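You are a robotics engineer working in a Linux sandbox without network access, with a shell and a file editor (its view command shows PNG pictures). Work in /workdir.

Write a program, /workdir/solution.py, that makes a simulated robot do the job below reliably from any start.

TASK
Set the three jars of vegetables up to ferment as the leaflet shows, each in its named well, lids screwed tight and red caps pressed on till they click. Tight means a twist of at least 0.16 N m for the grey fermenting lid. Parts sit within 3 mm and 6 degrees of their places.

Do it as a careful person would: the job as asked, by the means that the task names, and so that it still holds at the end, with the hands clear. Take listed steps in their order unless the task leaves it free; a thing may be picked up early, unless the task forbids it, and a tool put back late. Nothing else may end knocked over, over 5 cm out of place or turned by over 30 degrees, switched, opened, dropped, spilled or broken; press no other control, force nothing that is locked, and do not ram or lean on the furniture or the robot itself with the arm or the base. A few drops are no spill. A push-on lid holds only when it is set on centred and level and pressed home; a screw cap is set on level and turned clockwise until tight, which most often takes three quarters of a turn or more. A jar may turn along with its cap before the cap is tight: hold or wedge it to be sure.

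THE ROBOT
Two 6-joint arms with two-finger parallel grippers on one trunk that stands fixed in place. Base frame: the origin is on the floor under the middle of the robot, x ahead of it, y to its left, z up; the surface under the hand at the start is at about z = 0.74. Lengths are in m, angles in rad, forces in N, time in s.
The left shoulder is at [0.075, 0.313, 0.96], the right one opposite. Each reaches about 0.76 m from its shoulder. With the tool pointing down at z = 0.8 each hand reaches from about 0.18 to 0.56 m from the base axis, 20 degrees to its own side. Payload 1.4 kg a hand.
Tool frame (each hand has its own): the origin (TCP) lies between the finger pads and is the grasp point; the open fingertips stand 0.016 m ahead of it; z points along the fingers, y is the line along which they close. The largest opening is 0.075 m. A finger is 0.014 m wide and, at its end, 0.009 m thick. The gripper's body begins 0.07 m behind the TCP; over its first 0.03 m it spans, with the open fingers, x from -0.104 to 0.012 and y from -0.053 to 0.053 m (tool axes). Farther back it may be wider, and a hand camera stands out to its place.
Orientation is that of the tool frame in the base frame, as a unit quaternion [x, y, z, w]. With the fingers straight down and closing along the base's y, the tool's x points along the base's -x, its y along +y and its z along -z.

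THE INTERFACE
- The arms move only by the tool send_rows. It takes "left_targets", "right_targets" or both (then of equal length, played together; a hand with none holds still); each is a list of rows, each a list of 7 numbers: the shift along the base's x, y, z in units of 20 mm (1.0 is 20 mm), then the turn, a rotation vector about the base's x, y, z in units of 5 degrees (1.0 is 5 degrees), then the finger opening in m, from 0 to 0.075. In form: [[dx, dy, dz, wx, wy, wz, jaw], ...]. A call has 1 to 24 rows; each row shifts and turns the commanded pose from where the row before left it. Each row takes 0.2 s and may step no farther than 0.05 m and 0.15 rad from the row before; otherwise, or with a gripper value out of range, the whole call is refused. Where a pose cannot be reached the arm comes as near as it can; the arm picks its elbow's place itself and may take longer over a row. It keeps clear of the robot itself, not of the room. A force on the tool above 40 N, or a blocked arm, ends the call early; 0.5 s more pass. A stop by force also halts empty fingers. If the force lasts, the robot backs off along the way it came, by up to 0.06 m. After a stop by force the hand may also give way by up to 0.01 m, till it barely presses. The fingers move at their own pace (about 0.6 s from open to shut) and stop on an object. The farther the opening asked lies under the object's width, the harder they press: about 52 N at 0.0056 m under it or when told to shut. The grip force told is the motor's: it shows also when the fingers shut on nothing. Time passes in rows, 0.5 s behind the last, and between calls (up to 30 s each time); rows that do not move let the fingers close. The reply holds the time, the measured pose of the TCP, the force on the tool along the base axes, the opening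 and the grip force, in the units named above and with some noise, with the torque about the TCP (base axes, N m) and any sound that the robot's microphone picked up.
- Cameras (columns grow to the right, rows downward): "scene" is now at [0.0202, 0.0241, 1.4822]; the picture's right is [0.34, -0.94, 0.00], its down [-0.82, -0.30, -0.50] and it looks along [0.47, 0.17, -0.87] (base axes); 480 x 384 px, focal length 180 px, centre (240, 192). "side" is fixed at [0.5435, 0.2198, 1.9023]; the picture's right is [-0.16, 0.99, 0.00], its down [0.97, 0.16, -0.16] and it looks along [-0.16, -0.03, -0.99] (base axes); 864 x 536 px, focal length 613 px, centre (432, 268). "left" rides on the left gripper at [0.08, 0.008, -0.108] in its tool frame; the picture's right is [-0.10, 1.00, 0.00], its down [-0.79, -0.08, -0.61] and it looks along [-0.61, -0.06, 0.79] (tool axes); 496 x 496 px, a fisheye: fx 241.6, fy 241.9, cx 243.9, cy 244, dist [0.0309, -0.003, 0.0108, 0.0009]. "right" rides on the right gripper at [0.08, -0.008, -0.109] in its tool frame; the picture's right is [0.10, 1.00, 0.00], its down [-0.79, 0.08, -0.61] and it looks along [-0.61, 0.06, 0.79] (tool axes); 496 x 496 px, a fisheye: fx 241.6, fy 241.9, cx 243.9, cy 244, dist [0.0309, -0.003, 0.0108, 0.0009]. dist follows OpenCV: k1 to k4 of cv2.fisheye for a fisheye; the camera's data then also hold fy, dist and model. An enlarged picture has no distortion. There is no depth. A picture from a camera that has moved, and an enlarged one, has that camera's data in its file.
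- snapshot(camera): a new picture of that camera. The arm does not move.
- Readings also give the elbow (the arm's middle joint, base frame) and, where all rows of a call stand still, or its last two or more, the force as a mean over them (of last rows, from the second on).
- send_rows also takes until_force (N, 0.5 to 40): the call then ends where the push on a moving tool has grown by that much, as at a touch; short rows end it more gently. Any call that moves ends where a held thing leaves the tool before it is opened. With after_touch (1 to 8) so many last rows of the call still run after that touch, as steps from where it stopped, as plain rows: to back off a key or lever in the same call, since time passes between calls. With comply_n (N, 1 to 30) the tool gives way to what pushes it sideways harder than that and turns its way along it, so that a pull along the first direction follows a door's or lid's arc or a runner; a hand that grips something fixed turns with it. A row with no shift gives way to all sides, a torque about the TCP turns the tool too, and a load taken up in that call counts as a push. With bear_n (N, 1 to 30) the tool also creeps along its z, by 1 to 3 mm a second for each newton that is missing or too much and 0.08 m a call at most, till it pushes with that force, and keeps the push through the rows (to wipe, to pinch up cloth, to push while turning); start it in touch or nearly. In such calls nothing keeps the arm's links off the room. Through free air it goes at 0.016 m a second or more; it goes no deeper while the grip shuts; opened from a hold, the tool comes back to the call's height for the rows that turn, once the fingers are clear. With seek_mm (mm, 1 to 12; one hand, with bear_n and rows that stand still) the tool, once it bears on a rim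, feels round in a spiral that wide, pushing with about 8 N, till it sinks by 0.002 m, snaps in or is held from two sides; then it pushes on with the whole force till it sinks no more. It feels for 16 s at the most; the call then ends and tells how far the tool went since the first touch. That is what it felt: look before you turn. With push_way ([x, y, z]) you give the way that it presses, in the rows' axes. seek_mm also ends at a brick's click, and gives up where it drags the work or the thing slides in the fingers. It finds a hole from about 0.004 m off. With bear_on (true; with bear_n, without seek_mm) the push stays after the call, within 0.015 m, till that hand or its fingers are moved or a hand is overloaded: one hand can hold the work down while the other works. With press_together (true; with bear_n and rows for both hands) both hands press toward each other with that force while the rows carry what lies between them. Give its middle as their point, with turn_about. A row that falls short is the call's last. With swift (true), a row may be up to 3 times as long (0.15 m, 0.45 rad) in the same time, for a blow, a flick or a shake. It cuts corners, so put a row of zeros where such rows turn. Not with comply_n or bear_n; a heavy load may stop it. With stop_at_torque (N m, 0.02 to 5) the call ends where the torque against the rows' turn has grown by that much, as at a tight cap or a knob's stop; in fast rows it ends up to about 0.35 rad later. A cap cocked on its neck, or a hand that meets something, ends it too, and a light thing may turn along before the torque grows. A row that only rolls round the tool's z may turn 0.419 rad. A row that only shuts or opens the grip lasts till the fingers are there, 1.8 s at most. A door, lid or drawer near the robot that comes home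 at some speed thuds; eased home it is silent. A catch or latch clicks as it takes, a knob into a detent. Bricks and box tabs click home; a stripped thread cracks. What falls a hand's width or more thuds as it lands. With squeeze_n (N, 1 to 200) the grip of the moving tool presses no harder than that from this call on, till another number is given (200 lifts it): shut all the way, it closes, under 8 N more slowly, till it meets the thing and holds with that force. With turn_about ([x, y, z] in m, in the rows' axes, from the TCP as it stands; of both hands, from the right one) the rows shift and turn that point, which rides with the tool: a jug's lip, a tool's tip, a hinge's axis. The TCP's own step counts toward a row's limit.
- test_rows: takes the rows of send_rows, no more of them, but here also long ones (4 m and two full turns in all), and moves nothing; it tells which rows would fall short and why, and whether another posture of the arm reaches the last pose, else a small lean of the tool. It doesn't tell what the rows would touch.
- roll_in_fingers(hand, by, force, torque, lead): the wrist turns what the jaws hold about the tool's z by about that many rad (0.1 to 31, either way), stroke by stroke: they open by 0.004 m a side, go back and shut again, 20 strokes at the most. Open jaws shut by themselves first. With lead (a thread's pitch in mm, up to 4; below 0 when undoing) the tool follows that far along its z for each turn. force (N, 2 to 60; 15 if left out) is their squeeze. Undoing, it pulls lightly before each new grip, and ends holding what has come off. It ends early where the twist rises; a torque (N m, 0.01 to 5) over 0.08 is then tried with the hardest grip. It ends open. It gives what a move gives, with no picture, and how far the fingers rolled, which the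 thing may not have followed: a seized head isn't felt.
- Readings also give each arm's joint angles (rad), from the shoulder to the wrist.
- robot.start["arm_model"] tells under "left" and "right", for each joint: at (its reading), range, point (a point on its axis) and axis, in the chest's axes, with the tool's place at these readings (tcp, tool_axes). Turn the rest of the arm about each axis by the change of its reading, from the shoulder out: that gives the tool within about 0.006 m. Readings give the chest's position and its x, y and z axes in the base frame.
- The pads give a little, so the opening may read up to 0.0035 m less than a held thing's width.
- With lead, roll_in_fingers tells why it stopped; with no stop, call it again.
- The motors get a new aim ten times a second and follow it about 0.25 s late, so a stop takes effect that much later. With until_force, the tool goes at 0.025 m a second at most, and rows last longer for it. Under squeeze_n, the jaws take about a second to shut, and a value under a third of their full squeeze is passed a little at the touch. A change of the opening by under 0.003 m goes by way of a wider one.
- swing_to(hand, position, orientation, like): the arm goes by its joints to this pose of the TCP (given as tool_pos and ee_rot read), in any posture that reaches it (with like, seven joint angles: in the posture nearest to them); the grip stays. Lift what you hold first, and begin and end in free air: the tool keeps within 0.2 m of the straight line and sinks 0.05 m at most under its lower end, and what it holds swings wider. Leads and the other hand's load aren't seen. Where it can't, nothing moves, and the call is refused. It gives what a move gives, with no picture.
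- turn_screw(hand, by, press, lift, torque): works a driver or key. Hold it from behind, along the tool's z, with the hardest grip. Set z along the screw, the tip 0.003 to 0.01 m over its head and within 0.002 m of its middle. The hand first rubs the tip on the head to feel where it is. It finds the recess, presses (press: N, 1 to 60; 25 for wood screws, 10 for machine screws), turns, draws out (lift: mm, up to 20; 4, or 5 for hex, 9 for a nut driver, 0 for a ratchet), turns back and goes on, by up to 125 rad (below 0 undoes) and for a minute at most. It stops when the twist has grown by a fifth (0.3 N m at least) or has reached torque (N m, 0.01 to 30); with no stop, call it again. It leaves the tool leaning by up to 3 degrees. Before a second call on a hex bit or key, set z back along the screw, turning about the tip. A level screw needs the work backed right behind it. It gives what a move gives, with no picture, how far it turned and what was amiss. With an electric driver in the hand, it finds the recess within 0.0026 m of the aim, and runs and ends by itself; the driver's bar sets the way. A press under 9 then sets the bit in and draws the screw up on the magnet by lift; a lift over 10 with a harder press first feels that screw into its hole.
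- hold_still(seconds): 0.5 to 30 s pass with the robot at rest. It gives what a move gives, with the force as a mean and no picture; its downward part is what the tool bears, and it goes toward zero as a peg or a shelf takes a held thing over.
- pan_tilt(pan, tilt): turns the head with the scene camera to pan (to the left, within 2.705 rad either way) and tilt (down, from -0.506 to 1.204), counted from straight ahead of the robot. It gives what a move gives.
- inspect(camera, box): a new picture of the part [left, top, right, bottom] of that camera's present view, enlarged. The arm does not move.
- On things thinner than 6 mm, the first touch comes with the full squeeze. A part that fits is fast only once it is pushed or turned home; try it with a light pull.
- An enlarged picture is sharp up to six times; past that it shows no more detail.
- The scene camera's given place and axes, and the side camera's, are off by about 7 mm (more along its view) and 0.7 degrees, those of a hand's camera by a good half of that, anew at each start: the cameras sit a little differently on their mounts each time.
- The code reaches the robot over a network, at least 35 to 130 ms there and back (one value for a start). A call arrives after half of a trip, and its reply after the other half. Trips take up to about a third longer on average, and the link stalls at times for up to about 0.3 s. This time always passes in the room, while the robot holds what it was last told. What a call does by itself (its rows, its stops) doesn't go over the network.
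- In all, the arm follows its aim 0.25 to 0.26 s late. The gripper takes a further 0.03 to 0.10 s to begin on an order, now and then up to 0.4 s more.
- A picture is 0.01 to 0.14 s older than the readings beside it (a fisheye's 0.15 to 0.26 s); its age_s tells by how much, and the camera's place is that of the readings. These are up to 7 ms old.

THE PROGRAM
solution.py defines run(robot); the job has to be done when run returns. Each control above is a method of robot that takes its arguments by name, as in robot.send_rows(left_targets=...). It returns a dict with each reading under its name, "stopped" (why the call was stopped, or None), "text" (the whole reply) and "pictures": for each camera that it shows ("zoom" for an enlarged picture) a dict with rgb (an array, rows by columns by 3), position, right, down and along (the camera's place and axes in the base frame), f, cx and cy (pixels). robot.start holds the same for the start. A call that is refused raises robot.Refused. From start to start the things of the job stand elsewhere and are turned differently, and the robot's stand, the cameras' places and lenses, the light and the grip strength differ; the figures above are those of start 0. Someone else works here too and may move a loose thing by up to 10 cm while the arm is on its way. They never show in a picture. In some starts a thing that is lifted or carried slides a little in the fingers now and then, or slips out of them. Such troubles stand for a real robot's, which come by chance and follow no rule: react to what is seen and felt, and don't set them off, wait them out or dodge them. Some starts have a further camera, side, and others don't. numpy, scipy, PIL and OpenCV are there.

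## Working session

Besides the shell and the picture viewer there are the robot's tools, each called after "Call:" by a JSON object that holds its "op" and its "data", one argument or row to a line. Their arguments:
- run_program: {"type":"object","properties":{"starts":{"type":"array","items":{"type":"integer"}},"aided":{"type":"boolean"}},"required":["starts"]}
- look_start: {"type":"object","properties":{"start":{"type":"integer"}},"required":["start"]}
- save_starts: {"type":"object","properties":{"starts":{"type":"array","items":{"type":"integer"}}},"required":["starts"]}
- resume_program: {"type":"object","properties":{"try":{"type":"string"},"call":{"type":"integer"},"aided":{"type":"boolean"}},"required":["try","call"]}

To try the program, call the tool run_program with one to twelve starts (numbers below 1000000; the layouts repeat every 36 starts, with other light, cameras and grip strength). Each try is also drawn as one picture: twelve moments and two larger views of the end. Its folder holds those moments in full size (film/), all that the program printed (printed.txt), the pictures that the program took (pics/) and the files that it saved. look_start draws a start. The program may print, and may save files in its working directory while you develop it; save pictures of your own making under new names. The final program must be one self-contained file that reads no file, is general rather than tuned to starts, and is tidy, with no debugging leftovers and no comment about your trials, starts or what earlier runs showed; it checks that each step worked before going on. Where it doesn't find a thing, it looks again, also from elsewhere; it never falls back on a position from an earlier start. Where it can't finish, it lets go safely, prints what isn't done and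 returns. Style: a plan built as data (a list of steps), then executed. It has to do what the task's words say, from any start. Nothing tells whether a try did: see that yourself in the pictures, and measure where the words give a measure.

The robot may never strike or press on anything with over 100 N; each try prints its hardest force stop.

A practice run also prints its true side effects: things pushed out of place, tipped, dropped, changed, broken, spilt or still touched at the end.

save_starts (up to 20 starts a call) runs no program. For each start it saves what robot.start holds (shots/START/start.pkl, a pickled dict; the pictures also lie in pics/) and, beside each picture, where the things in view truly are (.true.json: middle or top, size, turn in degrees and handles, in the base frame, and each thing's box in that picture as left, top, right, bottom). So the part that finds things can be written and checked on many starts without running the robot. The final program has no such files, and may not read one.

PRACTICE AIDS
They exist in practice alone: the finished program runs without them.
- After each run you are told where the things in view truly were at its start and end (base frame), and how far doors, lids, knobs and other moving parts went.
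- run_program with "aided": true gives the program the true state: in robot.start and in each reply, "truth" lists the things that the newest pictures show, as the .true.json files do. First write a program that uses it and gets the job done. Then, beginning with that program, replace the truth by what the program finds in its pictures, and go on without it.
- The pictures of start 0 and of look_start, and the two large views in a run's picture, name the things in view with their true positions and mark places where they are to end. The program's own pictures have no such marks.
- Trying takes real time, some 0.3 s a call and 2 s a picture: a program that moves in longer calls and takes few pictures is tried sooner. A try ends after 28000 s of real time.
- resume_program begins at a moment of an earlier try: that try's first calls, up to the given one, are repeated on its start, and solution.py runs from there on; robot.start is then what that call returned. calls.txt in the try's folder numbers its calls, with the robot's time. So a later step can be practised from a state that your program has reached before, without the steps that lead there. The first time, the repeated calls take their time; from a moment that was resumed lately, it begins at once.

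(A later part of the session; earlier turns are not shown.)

```bash
cd /workdir/dev; cat src/20_view.py src/30_belief.py
```

```text
# ---------------------------------------------------------------------------- pictures

def sample(image, pixels):
    """An image's values at pixels (..., 2), which may lie between and outside its own."""
    flat = pixels.reshape(-1, 2).astype(np.float32)
    padded = np.pad(flat, ((0, -len(flat) % 1024 + 1024 * (len(flat) == 0)), (0, 0))).reshape(-1, 1024, 2)
    values = cv2.remap(image, padded, None, cv2.INTER_LINEAR, borderMode=cv2.BORDER_REPLICATE)
    return values.reshape((-1,) + image.shape[2:])[:len(flat)].reshape(pixels.shape[:-1] + image.shape[2:])


class View:
    """One picture with its lens; points are given in the camera's frame."""

    def __init__(self, picture):
        self.focal = np.array([picture["f"], picture.get("fy", picture["f"])], float)
        self.centre = np.array([picture["cx"], picture["cy"]], float) - 0.5
        self.fisheye = picture["dist"] if picture.get("model") == "fisheye" else None
        axes = np.array([picture["right"], picture["down"], picture["along"]], float).T
        self.told = pose(picture["position"], turn(rotvec_of(axes)))
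        self.image = cv2.GaussianBlur(np.asarray(picture["rgb"], np.float32), (0, 0), 0.7)
        self.size = np.array(self.image.shape[1::-1])
        self.open = np.zeros(self.image.shape[:2], np.uint8)
        self.open[4:-4, 4:-4] = 255
        if self.fisheye is not None:
            self.open &= cv2.circle(0 * self.open, tuple(int(c) for c in self.centre), int(1.08 * self.focal[0]), 255, -1)
        light = np.log(self.image + 6)
        self.tone = np.dstack([light[..., 0] - light[..., 1], light[..., 2] - light[..., 1], light[..., 1]])
        across, down = (cv2.Sobel(self.image, -1, *way) / 8 for way in ((1, 0), (0, 1)))
        xx, xy, yy = (across * across).sum(2), (across * down).sum(2), (down * down).sum(2)
        self.grain = max(float(np.percentile(np.sqrt(xx + yy), 25)), 0.5)
        self.lines = np.dstack([xx - yy, 2 * xy]) / (xx + yy + (3 * self.grain) ** 2)[..., None]
        self.blurred = {}

    def project(self, points):
        x, y, z = points[..., 0], points[..., 1], points[..., 2]
        if self.fisheye is None:
            scale = 1 / np.maximum(z, 1e-3)
        else:
            radius = np.sqrt(x * x + y * y) + 1e-12
            angle = np.arctan2(radius, z)
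            scale = angle * np.polyval([*self.fisheye[::-1], 1], angle * angle) / radius
        return np.stack([x * scale * self.focal[0] + self.centre[0], y * scale * self.focal[1] + self.centre[1]], -1)

    def rays(self, pixels):
        """Lines of sight of a picture without distortion."""
        flat = (pixels - self.centre) / self.focal
        return np.concatenate([flat, np.ones(flat.shape[:-1] + (1,))], -1)

    def shows(self, points):
        return (sample(self.open, self.project(points)) > 250) & (points[..., 2] > 0.02)

    def silhouette(self, corners):
        """Mask of what the hull of these corners takes up in the picture."""
        pairs = np.array(list(itertools.combinations(corners, 2)))
        points = np.linspace(pairs[:, 0], pairs[:, 1], 2 if self.fisheye is None else 7).reshape(-1, 3)
        pixels = self.project(points[points[:, 2] > 0.01]).clip(-3000, 3000).round().astype(np.int32)
        mask = np.zeros_like(self.open)
        return cv2.fillConvexPoly(mask, cv2.convexHull(pixels), 1) > 0 if len(pixels) else mask > 0

    def only(self, mask):
        """A copy that has no lines outside the mask."""
        rest = copy.copy(self)
        rest.lines, rest.blurred = self.lines * cv2.erode(mask.astype(np.uint8), np.ones((5, 5)))[..., None], {}
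        return rest

    def trace(self, frames, rows):
        """Where outline rows fall for these poses in the camera's frame: points, pixels, normals."""
        points = carry(frames, rows[:, :3])
        pixels = self.project(points)
        x, y = np.moveaxis(self.project(carry(frames, rows[:, :3] + 1e-4 * rows[:, 3:])) - pixels, -1, 0)
        length = np.sqrt(x * x + y * y) + 1e-12
        return points, pixels, np.stack([-y / length, x / length], -1)

    def flow(self, frame, points):
        """How the pixels of a frame's points move with a twist of that frame: (n, 2, 6)."""
        seen = carry(frame, points)
        pixels = self.project(seen)
        shift = np.stack([self.project(seen + 1e-6 * axis) - pixels for axis in frame[:3, :3].T], -1) / 1e-6
        return np.concatenate([shift, np.cross(points[:, None], shift)], -1)

    def support(self, pixels, normals, blur):
        """How well lines of the picture run along these points, from -1 to 1."""
        blur = round(float(blur), 1)
        if blur not in self.blurred:
            self.blurred[blur] = cv2.GaussianBlur(self.lines, (0, 0), blur)
        lines = sample(self.blurred[blur], pixels)
        x, y = normals[..., 0], normals[..., 1]
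        return lines[..., 0] * (x * x - y * y) + lines[..., 1] * 2 * x * y

    def edges(self, pixels, normals, reach):
        """Offset along each normal to the likeliest edge near by, and the trust in it."""
        steps = span(1.5 * reach + 1.5, 0.5)
        aside = normals[:, None, None, ::-1] * [-1, 1] * np.array([-1, 0, 1])[:, None]
        probes = pixels[:, None, None] + steps[:, None, None] * normals[:, None, None] + aside
        strip = sample(self.image, probes)
        slope = norm((strip[:, 2:] - strip[:, :-2]).mean(2), axis=2)
        before, here, after, steps = slope[:, :-2], slope[:, 1:-1], slope[:, 2:], steps[2:-2]
        square = (here ** 2 - 0.7 * ((strip[:, 2:-2, 2] - strip[:, 2:-2, 0]) ** 2).sum(2)).clip(0)
        merit = square ** 0.25 * np.exp(-0.5 * (steps / reach) ** 2) * (here >= before) * (here > after)
        best = np.arange(len(pixels)), merit.argmax(1)
        between = (before - after)[best] / ((before - 2 * here + after)[best] - 1e-9)
        strength = square[best] * (merit[best] > 0)
        return steps[best[1]] + 0.25 * between.clip(-1, 1), strength / (strength + (3 * self.grain) ** 2)


def fit_outline(view, frame, draw, twist, prior, reaches):
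    """Twist of a frame that lays its outline on the picture's edges.

    draw(frame) gives the outline's rows. Returns the twist, what the picture alone tells of
    it (an information matrix and vector), the share of the outline that fits, and its points.
    """
    firmness = np.linalg.inv(prior + 1e-12 * np.eye(6))
    for reach in reaches:
        moved = frame @ nudge(twist)
        rows = draw(moved)
        if len(rows) < 10:
            return twist, np.zeros((6, 6)), np.zeros(6), 0.0, rows[:, :3]
        _, pixels, normals = view.trace(moved, rows)
        offsets, trust = view.edges(pixels, normals, reach)
        slopes = np.einsum("ni,nij->nj", normals, view.flow(moved, rows[:, :3]))
        offsets = offsets + slopes @ twist
        for _ in range(4):
            misses = offsets - slopes @ twist
            weights = trust / (1 + (misses / (0.5 * reach + 0.3)) ** 2) ** 2 / (0.5 * reach + 0.3) ** 2
            information, pull = slopes.T @ (weights[:, None] * slopes), slopes.T @ (weights * offsets)
            twist = np.linalg.solve(information + firmness, pull)
    return twist, information, pull, float((trust * (abs(misses) < 1.1)).mean()), rows[:, :3]


def search_outline(view, frame, rows, prior):
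    """The twist, among those that the prior allows, whose outline the picture supports best."""
    rows = rows[::max(len(rows) // 120, 1)]
    flow = view.flow(frame, rows[:, :3]).reshape(-1, 6)
    root = np.linalg.cholesky(prior + 1e-12 * np.eye(6))
    _, pixels_per_sigma, ways = np.linalg.svd(flow @ root / np.sqrt(len(rows)), full_matrices=False)
    _, pixels, normals = view.trace(frame, rows)
    best, halves = np.zeros(4), 3.5 * pixels_per_sigma[:4]
    ways = root @ ways[:4].T / pixels_per_sigma[:4]
    while halves.max() > 2.5:
        step = 1.5
        while np.prod(2 * np.ceil(halves / step) * (halves > step) + 1) > 5000:
            step *= 1.2
        tries = best + grid(*[span(half * (half > step), step) for half in halves])
        if halves.max() > 20:
            _, moved, turned = view.trace(frame @ nudge(tries @ ways.T), rows)
        else:
            _, pixels, turned = view.trace(frame @ nudge(ways @ best), rows)
            moved = pixels + ((tries - best) @ ways.T @ flow.T).reshape(len(tries), -1, 2)
        score = view.support(moved, turned, 0.6 * step).mean(1)
        best = tries[(score * np.exp(-0.015 * ((tries / pixels_per_sigma[:4]) ** 2).sum(1))).argmax()]
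        halves = np.minimum(halves, 1.5 * step)
    return ways @ best


# ---------------------------------------------------------------------------- what is known

class Belief:
    """One Gaussian over all small unknowns: errors of arms and cameras, places of things."""

    SIZE = 320

    def __init__(self):
        self.mean, self.cov, self.used = np.zeros(self.SIZE), np.zeros((self.SIZE, self.SIZE)), 0

    def add(self, spread):
        part = slice(self.used, self.used + len(spread))
        self.used = part.stop
        self.loosen(part, spread, keep=0.0)
        return part

    def loosen(self, part, spread, keep=1.0):
        """Keeps a share of what is known of a part, and adds this spread to it."""
        self.mean[part] *= keep
        self.cov[part] *= keep
        self.cov[:, part] *= keep
        self.cov[part, part] += np.diag(np.square(spread))

    def spread(self, slopes):
        return slopes @ self.cov @ slopes.T

    def absorb(self, slopes, information, pull):
        """Takes in a measurement of slopes @ error, given as an information matrix and vector."""
        shared = self.cov @ slopes.T
        gain = shared @ np.linalg.inv(np.eye(len(pull)) + information @ slopes @ shared)
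        self.mean += gain @ pull
        self.cov -= gain @ information @ shared.T
        self.cov = (self.cov + self.cov.T) / 2

    def join(self, located, part):
        """Appends a part's small shift and turn to a (pose, slopes) pair."""
        frame, slopes = located[0] @ nudge(self.mean[part]), located[1].copy()
        slopes[:, part] += adjoint(frame)
        return frame, slopes


def fixed(frame):
    return frame, np.zeros((6, Belief.SIZE))


def shifted(located, frame):
    return located[0] @ frame, located[1]


def relative(located, base):
    """Pose of one frame in another, and the slopes of its twist in its own axes."""
    return inverse(base[0]) @ located[0], adjoint(inverse(located[0])) @ (located[1] - base[1])


def spreads(across, up, tilt, twirl=0.0):
    """Spread of a pose, from mm and degrees."""
    return np.array([across * MM, across * MM, up * MM, tilt * DEG, tilt * DEG, twirl * DEG])


class Thing:
    """Something on the table, on another thing or in a hand."""

    def __init__(self, belief, kind, colour=None):
        self.belief, self.kind, self.colour, self.shape = belief, kind, colour or kind, SHAPES[kind]
        self.part = belief.add(np.zeros(6))
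        self.parent, self.pivot, self.rest = None, np.eye(4), np.eye(4)
        self.known, self.play = False, np.zeros(6)

    def put(self, parent, seat, spread, play, pivot=None):
        """Takes it to be at seat in the parent's frame, to within spread, or play if it is disturbed.

        Both are about pivot, in that frame's axes.
        """
        self.parent, self.known, self.play = parent, True, play
        self.pivot = pose(seat[:3, 3] if pivot is None else pivot)
        self.rest = inverse(self.pivot) @ seat
        self.belief.loosen(self.part, spread, keep=0.0)

    def locate(self):
        base = self.parent.locate() if self.parent else fixed(np.eye(4))
        return shifted(self.belief.join(shifted(base, self.pivot), self.part), self.rest)

    @property
    def frame(self):
        return self.locate()[0]

    @property
    def middle(self):
        return (self.frame @ [0, 0, self.shape.height / 2, 1])[:3]

    def is_known(self):
        return self.known and (not isinstance(self.parent, Thing) or self.parent.is_known())

    def in_hand(self):
        return isinstance(self.parent, ArmModel)


class ArmModel:
    """Where a hand and its camera truly are, given the motors' readings."""

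    WANDER = spreads(1.2, 1.2, 0.25, 0.25)
    USUAL_LEVERS = np.array([0.0, 0.42, 0.26, 0.03, 0.0, 0.0])

    def __init__(self, belief, side, start):
        self.belief, self.side = belief, side
        self.offsets = belief.add(np.full(6, 0.045))
        self.flex = belief.add([0.0, 0.04, 0.06, 0.06, 0.06, 0.0])
        self.foot = belief.add(spreads(8, 8, 0.6))
        self.wander = belief.add(self.WANDER)
        self.mount = belief.add(spreads(4, 9, 0.4, 0.4))
        self.camera_in_tool = inverse(self.read_tool(start)) @ View(start["pictures"][side]).told
        self.joints = solve_joints(side, self.read_tool(start))
        self.opening = start[side + "_grip_width"]

    def read_tool(self, reply):
        axes = Rotation.from_quat(reply[self.side + "_ee_rot"]).as_matrix()
        return pose(reply[self.side + "_tool_pos"], axes)

    def follow(self, told_tool):
        """Takes a new reading; what the model leaves out changes with the way gone."""
        joints = solve_joints(self.side, told_tool)
        keep = np.exp(-norm(joints - self.joints))
        self.belief.loosen(self.wander, self.WANDER * np.sqrt(1 - keep ** 2), keep)
        self.joints = joints

    def levers(self, joints):
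        """The lever of the hand's weight about each joint, less the usual one."""
        points, axes, tool = chain(self.side, joints)
        mass = (tool @ [-0.04, 0, -0.1, 1])[..., None, :3]
        return (axes * np.cross(UP, mass - points)).sum(-1) - self.USUAL_LEVERS

    def bent(self, joints):
        return self.belief.mean[self.offsets] + self.belief.mean[self.flex] * self.levers(joints)

    def foot_error(self):
        foot = pose(ARM_FOOT[self.side])
        return shifted(self.belief.join(fixed(foot), self.foot), inverse(foot))

    def links_at(self, joints):
        """True joint points and tool pose for these readings."""
        foot = self.foot_error()[0]
        points, _, tool = chain(self.side, joints + self.bent(joints))
        return carry(foot, points), foot @ tool @ nudge(self.belief.mean[self.wander])

    def joints_for(self, tool):
        """Readings at which the tool truly has this pose."""
        plain = inverse(self.foot_error()[0]) @ tool @ inverse(nudge(self.belief.mean[self.wander]))
        true = solve_joints(self.side, plain)
        joints = true - self.bent(true - self.bent(true - self.belief.mean[self.offsets]))
        joints[..., 2] = np.where(true[..., 2] < FOREARM_BEND + 0.1, 0.0, joints[..., 2])
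        return joints

    def locate(self, joints=None):
        joints = self.joints if joints is None else joints
        foot, slopes = self.foot_error()
        points, axes, tool = chain(self.side, joints + self.bent(joints))
        slopes[:, self.offsets] = adjoint(foot) @ np.c_[np.cross(points, axes), axes].T
        slopes[:, self.flex] = slopes[:, self.offsets] * self.levers(joints)
        return self.belief.join((foot @ tool, slopes), self.wander)

    def locate_camera(self):
        return self.belief.join(shifted(self.locate(), self.camera_in_tool), self.mount)

    @property
    def frame(self):
        return self.locate()[0]
```

```bash
cd /workdir/dev; cat src/40_sight.py
```

```text
# ---------------------------------------------------------------------------- seeing

class Look:
    """A picture, the way to locate its camera, and the colour that the table has in it."""

    def __init__(self, view, locate, table_tone):
        self.view, self.locate, self.table_tone, self.colours = view, locate, table_tone, {}

    def local(self, points):
        return carry(inverse(self.locate()[0]), points)

    def likeness(self, colour, points):
        """How much the picture has this colour at these points of the room, from 0 to 1."""
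        if colour not in self.colours:
            vivid = norm(COLOURS[colour][:2])
            leeway = [0.07 + 0.17 * vivid, 0.07 + 0.17 * vivid, 0.24 + 0.3 * min(vivid, 0.6)]
            apart = (self.view.tone - self.table_tone - COLOURS[colour]) / leeway
            self.colours[colour] = np.exp(-0.5 * (apart ** 2).sum(-1)).astype(np.float32)
        return sample(self.colours[colour], self.view.project(self.local(points)))


@dataclass
class Fit:
    twist: np.ndarray
    information: np.ndarray
    pull: np.ndarray
    share: float
    points: np.ndarray


class Sight:
    """Finds the things with the head's and the hands' cameras and keeps track of them."""

    FURNITURE = ("leaflet", "stand", "rack")
    PARTS = ("jar", "cap", "float", "weight", "lid", "airlock")

    def __init__(self, robot, belief, arms):
        self.robot, self.belief, self.arms = robot, belief, arms
        self.head = belief.add(spreads(7, 14, 0.7, 0.7))
        self.lens = {name: View(robot.start["pictures"][name]) for name in ("scene", *arms)}
        self.tones, self.table, self.aimed, self.mirages = {}, None, set(), []
        self.things = [Thing(belief, kind) for kind in self.FURNITURE]
        self.things += [Thing(belief, kind, name) for kind in ("well", "jar") for name in VEGETABLES]
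        self.things += [Thing(belief, kind) for kind in self.PARTS[1:] for _ in VEGETABLES]

    def all(self, kind):
        return [thing for thing in self.things if thing.kind == kind]

    def one(self, kind, colour=None):
        return next(thing for thing in self.all(kind) if colour in (None, thing.colour))

    def placed(self):
        """The things whose place is known, with their poses."""
        return [(thing, thing.frame) for thing in self.things if thing.is_known()]

    def inside_table(self, points):
        """How far points lie inside the table's edges."""
        sides = unit(np.roll(self.table, -1, 0) - self.table)
        offsets = points[..., None, :2] - self.table
        return (sides[:, 0] * offsets[..., 1] - sides[:, 1] * offsets[..., 0]).min(-1)

    def table_points(self, step, margin=0.0):
        low, high = self.table.min(0), self.table.max(0)
        points = grid(np.arange(low[0], high[0], step), np.arange(low[1], high[1], step), [TABLE_Z])
        return points[self.inside_table(points) > margin]

    # ---- taking pictures

    def take(self, camera, box=None):
        if box is None:
            view = View(self.robot.snapshot(camera=camera)["pictures"][camera])
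            self.lens[camera] = view
        else:
            view = View(self.robot.inspect(camera=camera, box=[float(edge) for edge in box])["pictures"]["zoom"])
        if camera == "scene":
            look = Look(view, lambda: self.belief.join(fixed(view.told), self.head), None)
        else:
            arm = self.arms[camera]
            arm.follow(view.told @ inverse(arm.camera_in_tool))
            look = Look(view, arm.locate_camera, None)
        if self.table is None:
            self.table = self.find_table(look)
        points = look.local(self.table_points(0.012))
        tones = sample(view.tone, view.project(points))[view.shows(points)]
        tones = tones[(tones[:, 1] - tones[:, 0] > 0.1) & (tones[:, 2] > 4.0)]
        if len(tones) > 40:
            blue = tones[:, 1] - tones[:, 0]
            self.tones[camera] = np.median(tones[blue > 0.75 * np.percentile(blue, 80)], 0)
        look.table_tone = self.tones.get(camera, self.tones.get("scene"))
        return look

    def box_round(self, camera, points, least):
        """A box of the camera's shape round these points of its frame, at least that many pixels high."""
        lens = self.lens[camera]
        pixels = lens.project(points)
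        shape = lens.size / lens.size[1]
        half = shape * min(max((np.ptp(pixels, axis=0) / shape).max(), least), 0.75 * lens.size[1]) / 2
        middle = np.clip((pixels.min(0) + pixels.max(0)) / 2, half, lens.size - half)
        return np.r_[middle - half, middle + half]

    @staticmethod
    def find_table(look):
        """Corners of the table, the large blue patch, counter-clockwise."""
        tone = cv2.GaussianBlur(look.view.tone, (0, 0), 1.0)
        blue = np.where(tone[..., 2] > np.percentile(tone[..., 2], 35), tone[..., 1] - tone[..., 0], -1)
        patch = (blue > np.percentile(blue, 97) - 0.12).astype(np.uint8)
        patch = cv2.morphologyEx(cv2.morphologyEx(patch, cv2.MORPH_OPEN, np.ones((3, 3))), cv2.MORPH_CLOSE, np.ones((7, 7)))
        _, labels, stats, _ = cv2.connectedComponentsWithStats(patch)
        if len(stats) < 2:
            raise Trouble("the table is not in view")
        camera = look.locate()[0]
        rays = look.view.rays(np.argwhere(labels == 1 + stats[1:, cv2.CC_STAT_AREA].argmax())[:, ::-1]) @ camera[:3, :3].T
        points = camera[:2, 3] + rays[:, :2] * (TABLE_Z - camera[2, 3]) / rays[:, 2:]
        corners = cv2.boxPoints(cv2.minAreaRect(points.astype(np.float32))).astype(float)
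        return corners[np.argsort(np.arctan2(*(corners - corners.mean(0)).T[::-1]))]

    # ---- measuring things that are roughly known

    def unhidden(self, look, points, others):
        """Which of these points of the room the picture shows, given the other things."""
        camera = look.locate()[0]
        shown = look.view.shows(carry(inverse(camera), points))
        middle, eye = points.mean(0), camera[:3, 3]
        reach, way = norm(points - middle, axis=1).max() + 0.11, unit(eye - middle)
        for other, frame in others:
            if other.shape.prism or norm(np.cross(frame[:3, 3] - middle, way)) < reach:
                local = carry(inverse(frame), np.r_[points, [eye]])
                shown &= ~hidden_by(other.shape, local[:-1], local[-1])
        return shown

    def visible_outline(self, look, shape, frame, others):
        """The rows of a shape's outline that show with it at this pose, and their share of all."""
        eye = (inverse(frame) @ look.locate()[0])[:3, 3]
        rows = outline(shape, eye, 2.5 * norm(eye) / look.view.focal[0])
        shown = self.unhidden(look, carry(frame, rows[:, :3]), others)
        return rows[shown], shown.mean()

    def fit(self, look, thing, frame, prior, others):
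        """Fits a thing's outline, starting from this pose in the room."""
        camera = look.locate()[0]
        seen = inverse(camera) @ frame
        rows = self.visible_outline(look, thing.shape, frame, others)[0]
        twist = search_outline(look.view, seen, rows, prior) if len(rows) >= 10 else np.zeros(6)
        fit = Fit(*fit_outline(look.view, seen, lambda at: self.visible_outline(look, thing.shape, camera @ at, others)[0],
                               twist, prior, (2.0, 1.3, 1.0)))
        if thing.shape.dye:
            points = carry(frame @ nudge(fit.twist), np.array(thing.shape.dye) * MM)
            likeness = look.likeness(thing.colour, points)[self.unhidden(look, points, others)]
            if len(likeness) > 3:
                fit.share *= min(0.4 + 2 * likeness.mean(), 1.0)
        return fit

    def absorb(self, look, seen, slopes, fit, doubt=1.0):
        """Takes a fit in, no firmer than the outline's model deserves."""
        points = carry(seen, fit.points)
        middle, size = points.mean(0), norm(points.std(0))
        blur = doubt * np.hypot(0.3 * norm(middle) / look.view.focal[0], 0.12 * MM)
        floor = np.diag([blur ** 2] * 3 + [(1.5 * blur / size) ** 2] * 3)
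        floor[:3, :3] += np.outer(middle, middle) * (0.7 * blur / size) ** 2
        about = adjoint(inverse(seen) @ pose(middle))
        damping = np.linalg.inv(np.eye(6) + fit.information @ about @ floor @ about.T)
        self.belief.absorb(slopes, damping @ fit.information, damping @ fit.pull)

    def measure(self, look, thing, placed):
        """Whether a thing is where it is thought to be, or close by; None if the picture cannot tell."""
        others = [entry for entry in placed if entry[0] is not thing]
        frame = thing.frame
        seen, slopes = relative(thing.locate(), look.locate())
        rows, showing = self.visible_outline(look, thing.shape, frame, others)
        if len(rows) < 16 or (showing < 0.3 and not thing.shape.prism):
            return None
        fit = self.fit(look, thing, frame, self.belief.spread(slopes), others)
        if fit.share < 0.7 and showing > 0.5:
            play = slopes[:, thing.part] * thing.play
            wider = self.fit(look, thing, frame, self.belief.spread(slopes) + play @ play.T, others)
            if wider.share > max(fit.share + 0.15, 0.6):
                self.belief.loosen(thing.part, thing.play)
                fit = wider
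        if fit.share < 0.45:
            return False if showing > 0.7 and len(rows) > 30 else None
        self.absorb(look, seen, slopes, fit, (1.0 if fit.share > 0.65 else 3.0) * (5 if thing.kind in ("rack", "leaflet") else 1))
        return True

    def register(self, look, placed):
        """Lays the outlines of all things on the picture at once, where the camera's place is too vague."""
        world, middles = [np.zeros((0, 6))], []
        for thing, frame in placed:
            if thing.kind not in ("rack", "leaflet") and not thing.in_hand():
                rows = self.visible_outline(look, thing.shape, frame, [entry for entry in placed if entry[0] is not thing])[0]
                world.append(np.c_[carry(frame, rows[:, :3]), rows[:, 3:] @ frame[:3, :3].T])
                middles += [(len(rows) * (thing.kind != "stand"), thing)]
        world = np.concatenate(world)
        if len(world) < 60:
            return
        frame, moves = max(middles, key=lambda entry: entry[0])[1].locate()
        moves = np.r_[(adjoint(pose(-frame[:3, 3])) @ moves)[:3], 0 * moves[3:]]
        seen, slopes = relative((np.eye(4), moves), look.locate())
        prior, flow = self.belief.spread(slopes), look.view.flow(seen, world[::10, :3])
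        if np.einsum("nij,jk,nik->", flow, prior, flow) / len(flow) < 6 ** 2:
            return
        twist = search_outline(look.view, seen, world, prior)
        fit = Fit(*fit_outline(look.view, seen, lambda at: world[look.view.shows(carry(at, world[:, :3]))],
                               twist, prior, (4.0, 3.0, 2.0, 1.5)))
        if fit.share > 0.3:
            self.absorb(look, seen, slopes, fit, 5.0)

    def observe(self, look, things):
        """Measures these things in one picture; tells of each whether it is there."""
        self.register(look, self.placed())
        verdicts = {}
        for thing in things:
            if thing.is_known():
                verdicts[thing] = self.measure(look, thing, self.placed())
        return verdicts

    # ---- finding things anew

    def scan(self, look, thing, places, stance):
        """The best of these places for a thing in one stance: a list of (score, pose)."""
        shape, camera = thing.shape, look.locate()[0]
        places = places[look.view.shows(look.local(places + (stance @ [0, 0, shape.height / 2, 1])[:3]))]
        colour = np.ones(len(places))
        if shape.dye:
            dye = carry(stance, np.array(shape.dye) * MM)
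            for some in (dye[::len(dye) // 3], dye):
                colour = look.likeness(thing.colour, places[:, None] + some).mean(1) if len(places) else colour
                places, colour = places[colour > 0.2], colour[colour > 0.2]
        if not len(places):
            return []
        best = np.argsort(-colour)[:400 if shape.prism else None]
        places, colour = places[best], colour[best]
        frames = pose(places) @ stance
        eyes = (inverse(frames) @ camera)[:, :3, 3]
        facing, usual = np.arctan2(eyes[:, 1], eyes[:, 0]), np.median(eyes, 0)
        turned = frames @ spin((facing - np.arctan2(usual[1], usual[0])) * (not shape.prism))
        rows = outline(shape, usual, 2 * MM)
        points, pixels, normals = look.view.trace(inverse(camera) @ turned, rows[::max(len(rows) // 60, 1)])
        shown = look.view.shows(points)
        blur = max((2.4 if shape.prism else 1.6) * MM * look.view.focal[0] / norm(usual), 1.0)
        score = (look.view.support(pixels, normals, blur) * shown).sum(1) / np.maximum(shown.sum(1), 0.8 * shown.shape[1])
        score *= np.minimum(0.3 + 1.4 * colour, 1)
        found = []
        while score.max() > 0.15 and len(found) < 6:
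            found.append((score.max(), frames[score.argmax()]))
            score[norm(places - places[score.argmax()], axis=1) < (0.05 if shape.prism else 0.012)] = 0
        return found

    def discover(self, looks, rests, wanted, trials):
        """Looks for these like things, by trials of (places, stance), and takes the best fits for them."""
        shape, placed, fits = wanted[0].shape, self.placed(), []
        finds = [(score, look, frame) for look, rest in zip(looks, rests) for trial in trials
                 for score, frame in self.scan(rest, wanted[0], *trial)]
        for score, look, frame in sorted(finds, key=lambda find: -find[0]):
            rivals = sum(norm((fit[2] - frame) @ [0, 0, shape.height / 2, 1]) < 0.03 for fit in fits)
            if len(fits) < 8 * len(wanted) and rivals < 5 and self.is_vacant(shape, frame, placed):
                about = adjoint(pose(axes=frame[:3, :3].T)) * self.table_spread(shape, frame, 4, 3)
                fit = self.fit(look, wanted[0], frame, about @ about.T, placed)
                showing = self.visible_outline(look, shape, frame, placed)[1]
                fits.append((fit.share * min(showing + 0.35, 1.0) * min(0.6 + 1.2 * score, 1.0), look, frame @ nudge(fit.twist)))
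        waiting = list(wanted)
        for merit, look, frame in sorted(fits, key=lambda fit: -fit[0]):
            if waiting and merit > (0.45 if shape.dye else 0.55) and self.is_vacant(shape, frame, self.placed()):
                self.lay(waiting[-1], frame, 25)
                self.adopt(look, waiting.pop())

    @staticmethod
    def table_spread(shape, frame, across, twirl):
        """Spread of something that rests on the table; upright round things have no turn to speak of."""
        return spreads(across, 0.3, 0.2, twirl if shape.prism or lean(frame) > 1 else 0.0)

    def lay(self, thing, frame, across):
        """Takes a thing to rest on the table, to within so many mm."""
        thing.put(None, frame, self.table_spread(thing.shape, frame, across, 5), self.table_spread(thing.shape, frame, 10, 6))

    def adopt(self, look, thing):
        """Ties a thing that was just found to the picture that it was found in."""
        seen, slopes = relative(thing.locate(), look.locate())
        play = slopes[:, thing.part] * thing.play / 8
        others = [entry for entry in self.placed() if entry[0] is not thing]
        self.absorb(look, seen, slopes, self.fit(look, thing, thing.frame, play @ play.T + 1e-8 * np.eye(6), others))

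    @staticmethod
    def is_vacant(shape, frame, placed):
        """Whether a shape at this pose would leave the known things their room."""
        core = [(0, 0, shape.height / 2 / MM)] + [point for radius, bottom, top in shape.bodies
                                                  for point in ring(0.7 * radius, (bottom + top) / 2, 6)]
        core = carry(frame, np.array(core) * MM)
        return all(shape_distance(other.shape, carry(inverse(at), core)).min() > 0 for other, at in placed)

    def missing(self, kind):
        """Groups of like things of a kind whose place is not known."""
        lost = [thing for thing in self.all(kind) if not thing.known]
        return [[thing for thing in lost if thing.colour == colour] for colour in dict.fromkeys(t.colour for t in lost)]

    def unexplained(self, look):
        """A picture with only those lines left that lie on the table and belong to no known thing."""
        free = look.view.silhouette(look.local(np.c_[self.table, np.full(4, TABLE_Z)]))
        for thing, frame in self.placed():
            if thing.kind != "well":
                free &= ~look.view.silhouette(look.local(carry(frame, hull_of(thing.shape))))
        return Look(look.view.only(free), look.locate, look.table_tone)

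    def promising(self, looks, thing, places, height):
        """The places over which a picture shows the thing's colour or, for a clear one, edges unaccounted for."""
        points, keep = places + height * UP, np.zeros(len(places), bool)
        for look in looks:
            local = look.local(points)
            if thing.shape.dye:
                aside = thing.shape.bodies[0][0] * 0.7 * MM * np.array(ring(1, 0, 3))
                likely = look.likeness(thing.colour, points[:, None] + aside).mean(1) > 0.15
            else:
                blur = 7 * MM * look.view.focal[0] / np.median(local[:, 2].clip(0.1))
                likely = sample(cv2.GaussianBlur(norm(look.view.lines, axis=2), (0, 0), blur), look.view.project(local)) > 0.17
            keep |= likely & look.view.shows(local)
        for kind, place in self.mirages:
            keep &= (kind != thing.kind) | (norm(places[:, :2] - place[:2], axis=1) > 0.02)
        return places[keep]

    def search(self, looks, kinds, near=None):
        """Finds what is missing of these kinds, standing or fallen over, in these pictures."""
        for wanted in [group for kind in kinds for group in self.missing(kind)]:
            thing, shape = wanted[0], wanted[0].shape
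            rests = looks if shape.dye else [self.unexplained(look) for look in looks]
            places = self.table_points(0.008 if shape.prism else 0.0035)
            if near is not None:
                places = places[norm(places[:, :2] - near[:2], axis=1) < 0.15]
            if shape.prism:
                trials = [(places, stance) for stance in spin(span(0.7 if thing.kind == "leaflet" else np.pi / 2, 0.05))]
            else:
                height = shape.dye[0][2] * MM if shape.dye else 0.65 * shape.height
                trials = [(self.promising(rests, thing, places, height), np.eye(4))]
            if thing.kind in ("airlock", "float"):
                radius = shape.bodies[-1][0] * MM
                lying = pose([-shape.height / 2, 0, radius], turn([0, np.pi / 2, 0]))
                places = self.promising(rests, thing, places[::2], radius)
                trials += [(places, stance) for stance in spin(np.arange(12 if shape.dye else 24) * np.pi / 12) @ lying]
            self.discover(looks, rests, wanted, trials)

    def name_wells(self, looks):
        """Gives each well of the stand the vegetable whose colour its floor has."""
        stand = self.one("stand")
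        seats = pose([[0, step * WELL_PITCH, WELL_FLOOR] for step in (-1, 0, 1)])
        floors = carry(stand.frame @ seats, np.array(ring(8, 0)) * MM)
        likeness = np.max([[(look.likeness(name, floors) * look.view.shows(look.local(floors))).mean(1)
                            for name in VEGETABLES] for look in looks], 0)
        order = max(itertools.permutations(range(3)), key=lambda order: likeness[range(3), order].sum())
        if np.sort(likeness[range(3), order])[1] < 0.15:
            raise Trouble("the wells' colours are not to be seen")
        for name, index in zip(VEGETABLES, order):
            self.one("well", name).put(stand, seats[index], spreads(0.15, 0.1, 0.1), np.zeros(6))

    def survey(self):
        """Checks all things with the head's camera and looks for the missing; the arms must be aside."""
        camera = self.take("scene").locate()[0]
        stand = self.one("stand")
        before = stand.frame

        def zoom(corners, height=0.08):
            corners = np.concatenate([np.c_[corners, np.full(len(corners), TABLE_Z + up)] for up in (0, height)])
            return self.take("scene", self.box_round("scene", carry(inverse(camera), corners), 70))

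        whole = zoom(self.table, 0.1)
        for thing, there in self.observe(whole, [self.one(kind) for kind in self.FURNITURE]).items():
            thing.known = there is not False
        self.search([whole], self.FURNITURE)
        if not stand.known:
            raise Trouble("the stand is not to be seen")
        if (stand.frame.T @ before)[0, 0] < 0:
            stand.rest = stand.rest @ spin(np.pi)
        sides = sorted((self.table[1] - self.table[0], self.table[3] - self.table[0]), key=norm)
        sides = np.array(sides) / [[2], [3]]
        looks = [zoom(self.table[0] + (cell + grid([-0.06, 1.06], [-0.06, 1.06])) @ sides) for cell in grid(range(2), range(3))]
        if not self.one("well").known:
            self.name_wells(looks)
        verdicts = [self.observe(look, self.things) for look in looks]
        for thing in self.things:
            said = [verdict.get(thing) for verdict in verdicts]
            if thing.parent is None and not thing.shape.prism and False in said and True not in said:
                thing.known = False
        self.search(looks, self.PARTS)

    # ---- the hands' cameras

    def hand_look(self, side, box=None):
        """A picture of a hand's camera in which the gripper itself is left out."""
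        arm = self.arms[side]
        if side not in self.aimed:
            self.aim_camera(arm)
        look = self.take(side, box)
        tool = relative(arm.locate(), look.locate())[0]
        for corners in (on_finger(FINGER_HULL, arm.opening, 1), on_finger(FINGER_HULL, arm.opening, -1), np.array(PALM_HULL) * MM):
            look.view.open[look.view.silhouette(carry(tool, corners))] = 0
        return look

    def aim_camera(self, arm):
        """Learns from the open fingertips how a hand's camera sits on its mount."""
        rows = finger_outline(arm.opening)
        look = self.take(arm.side, self.box_round(arm.side, carry(inverse(arm.camera_in_tool), rows[:, :3]), 200))
        seen, slopes = relative(arm.locate(), look.locate())
        prior = self.belief.spread(slopes)
        twist = search_outline(look.view, seen, rows, prior)
        fit = Fit(*fit_outline(look.view, seen, lambda at: rows, twist, prior, (4.0, 3.0, 2.0, 1.3, 1.0)))
        if fit.share > 0.7:
            self.absorb(look, seen, slopes, fit)
            self.aimed.add(arm.side)

    def glance(self, side):
        """Measures all that a hand's whole picture shows; gives the picture and the verdicts."""
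        look = self.hand_look(side)
        eye = look.locate()[0][:3, 3]
        near = [thing for thing, frame in self.placed()
                if thing.kind not in ("rack", "leaflet") and norm(frame[:3, 3] - eye) < 0.5]
        return look, self.observe(look, sorted(near, key=lambda thing: (thing.kind == "airlock", norm(thing.middle - eye))))

    def peer(self, side, things, context=()):
        """Measures these things in an enlarged picture of a hand's camera."""
        camera = self.arms[side].locate_camera()[0]
        points = np.concatenate([carry(thing.frame, outline(thing.shape, (inverse(thing.frame) @ camera)[:3, 3], 0.004)[:, :3])
                                 for thing in things])
        points = (points[:, None] + 0.01 * np.r_[np.eye(3), -np.eye(3)]).reshape(-1, 3)
        look = self.hand_look(side, self.box_round(side, carry(inverse(camera), points), 120))
        return self.observe(look, [*context, *things])
```

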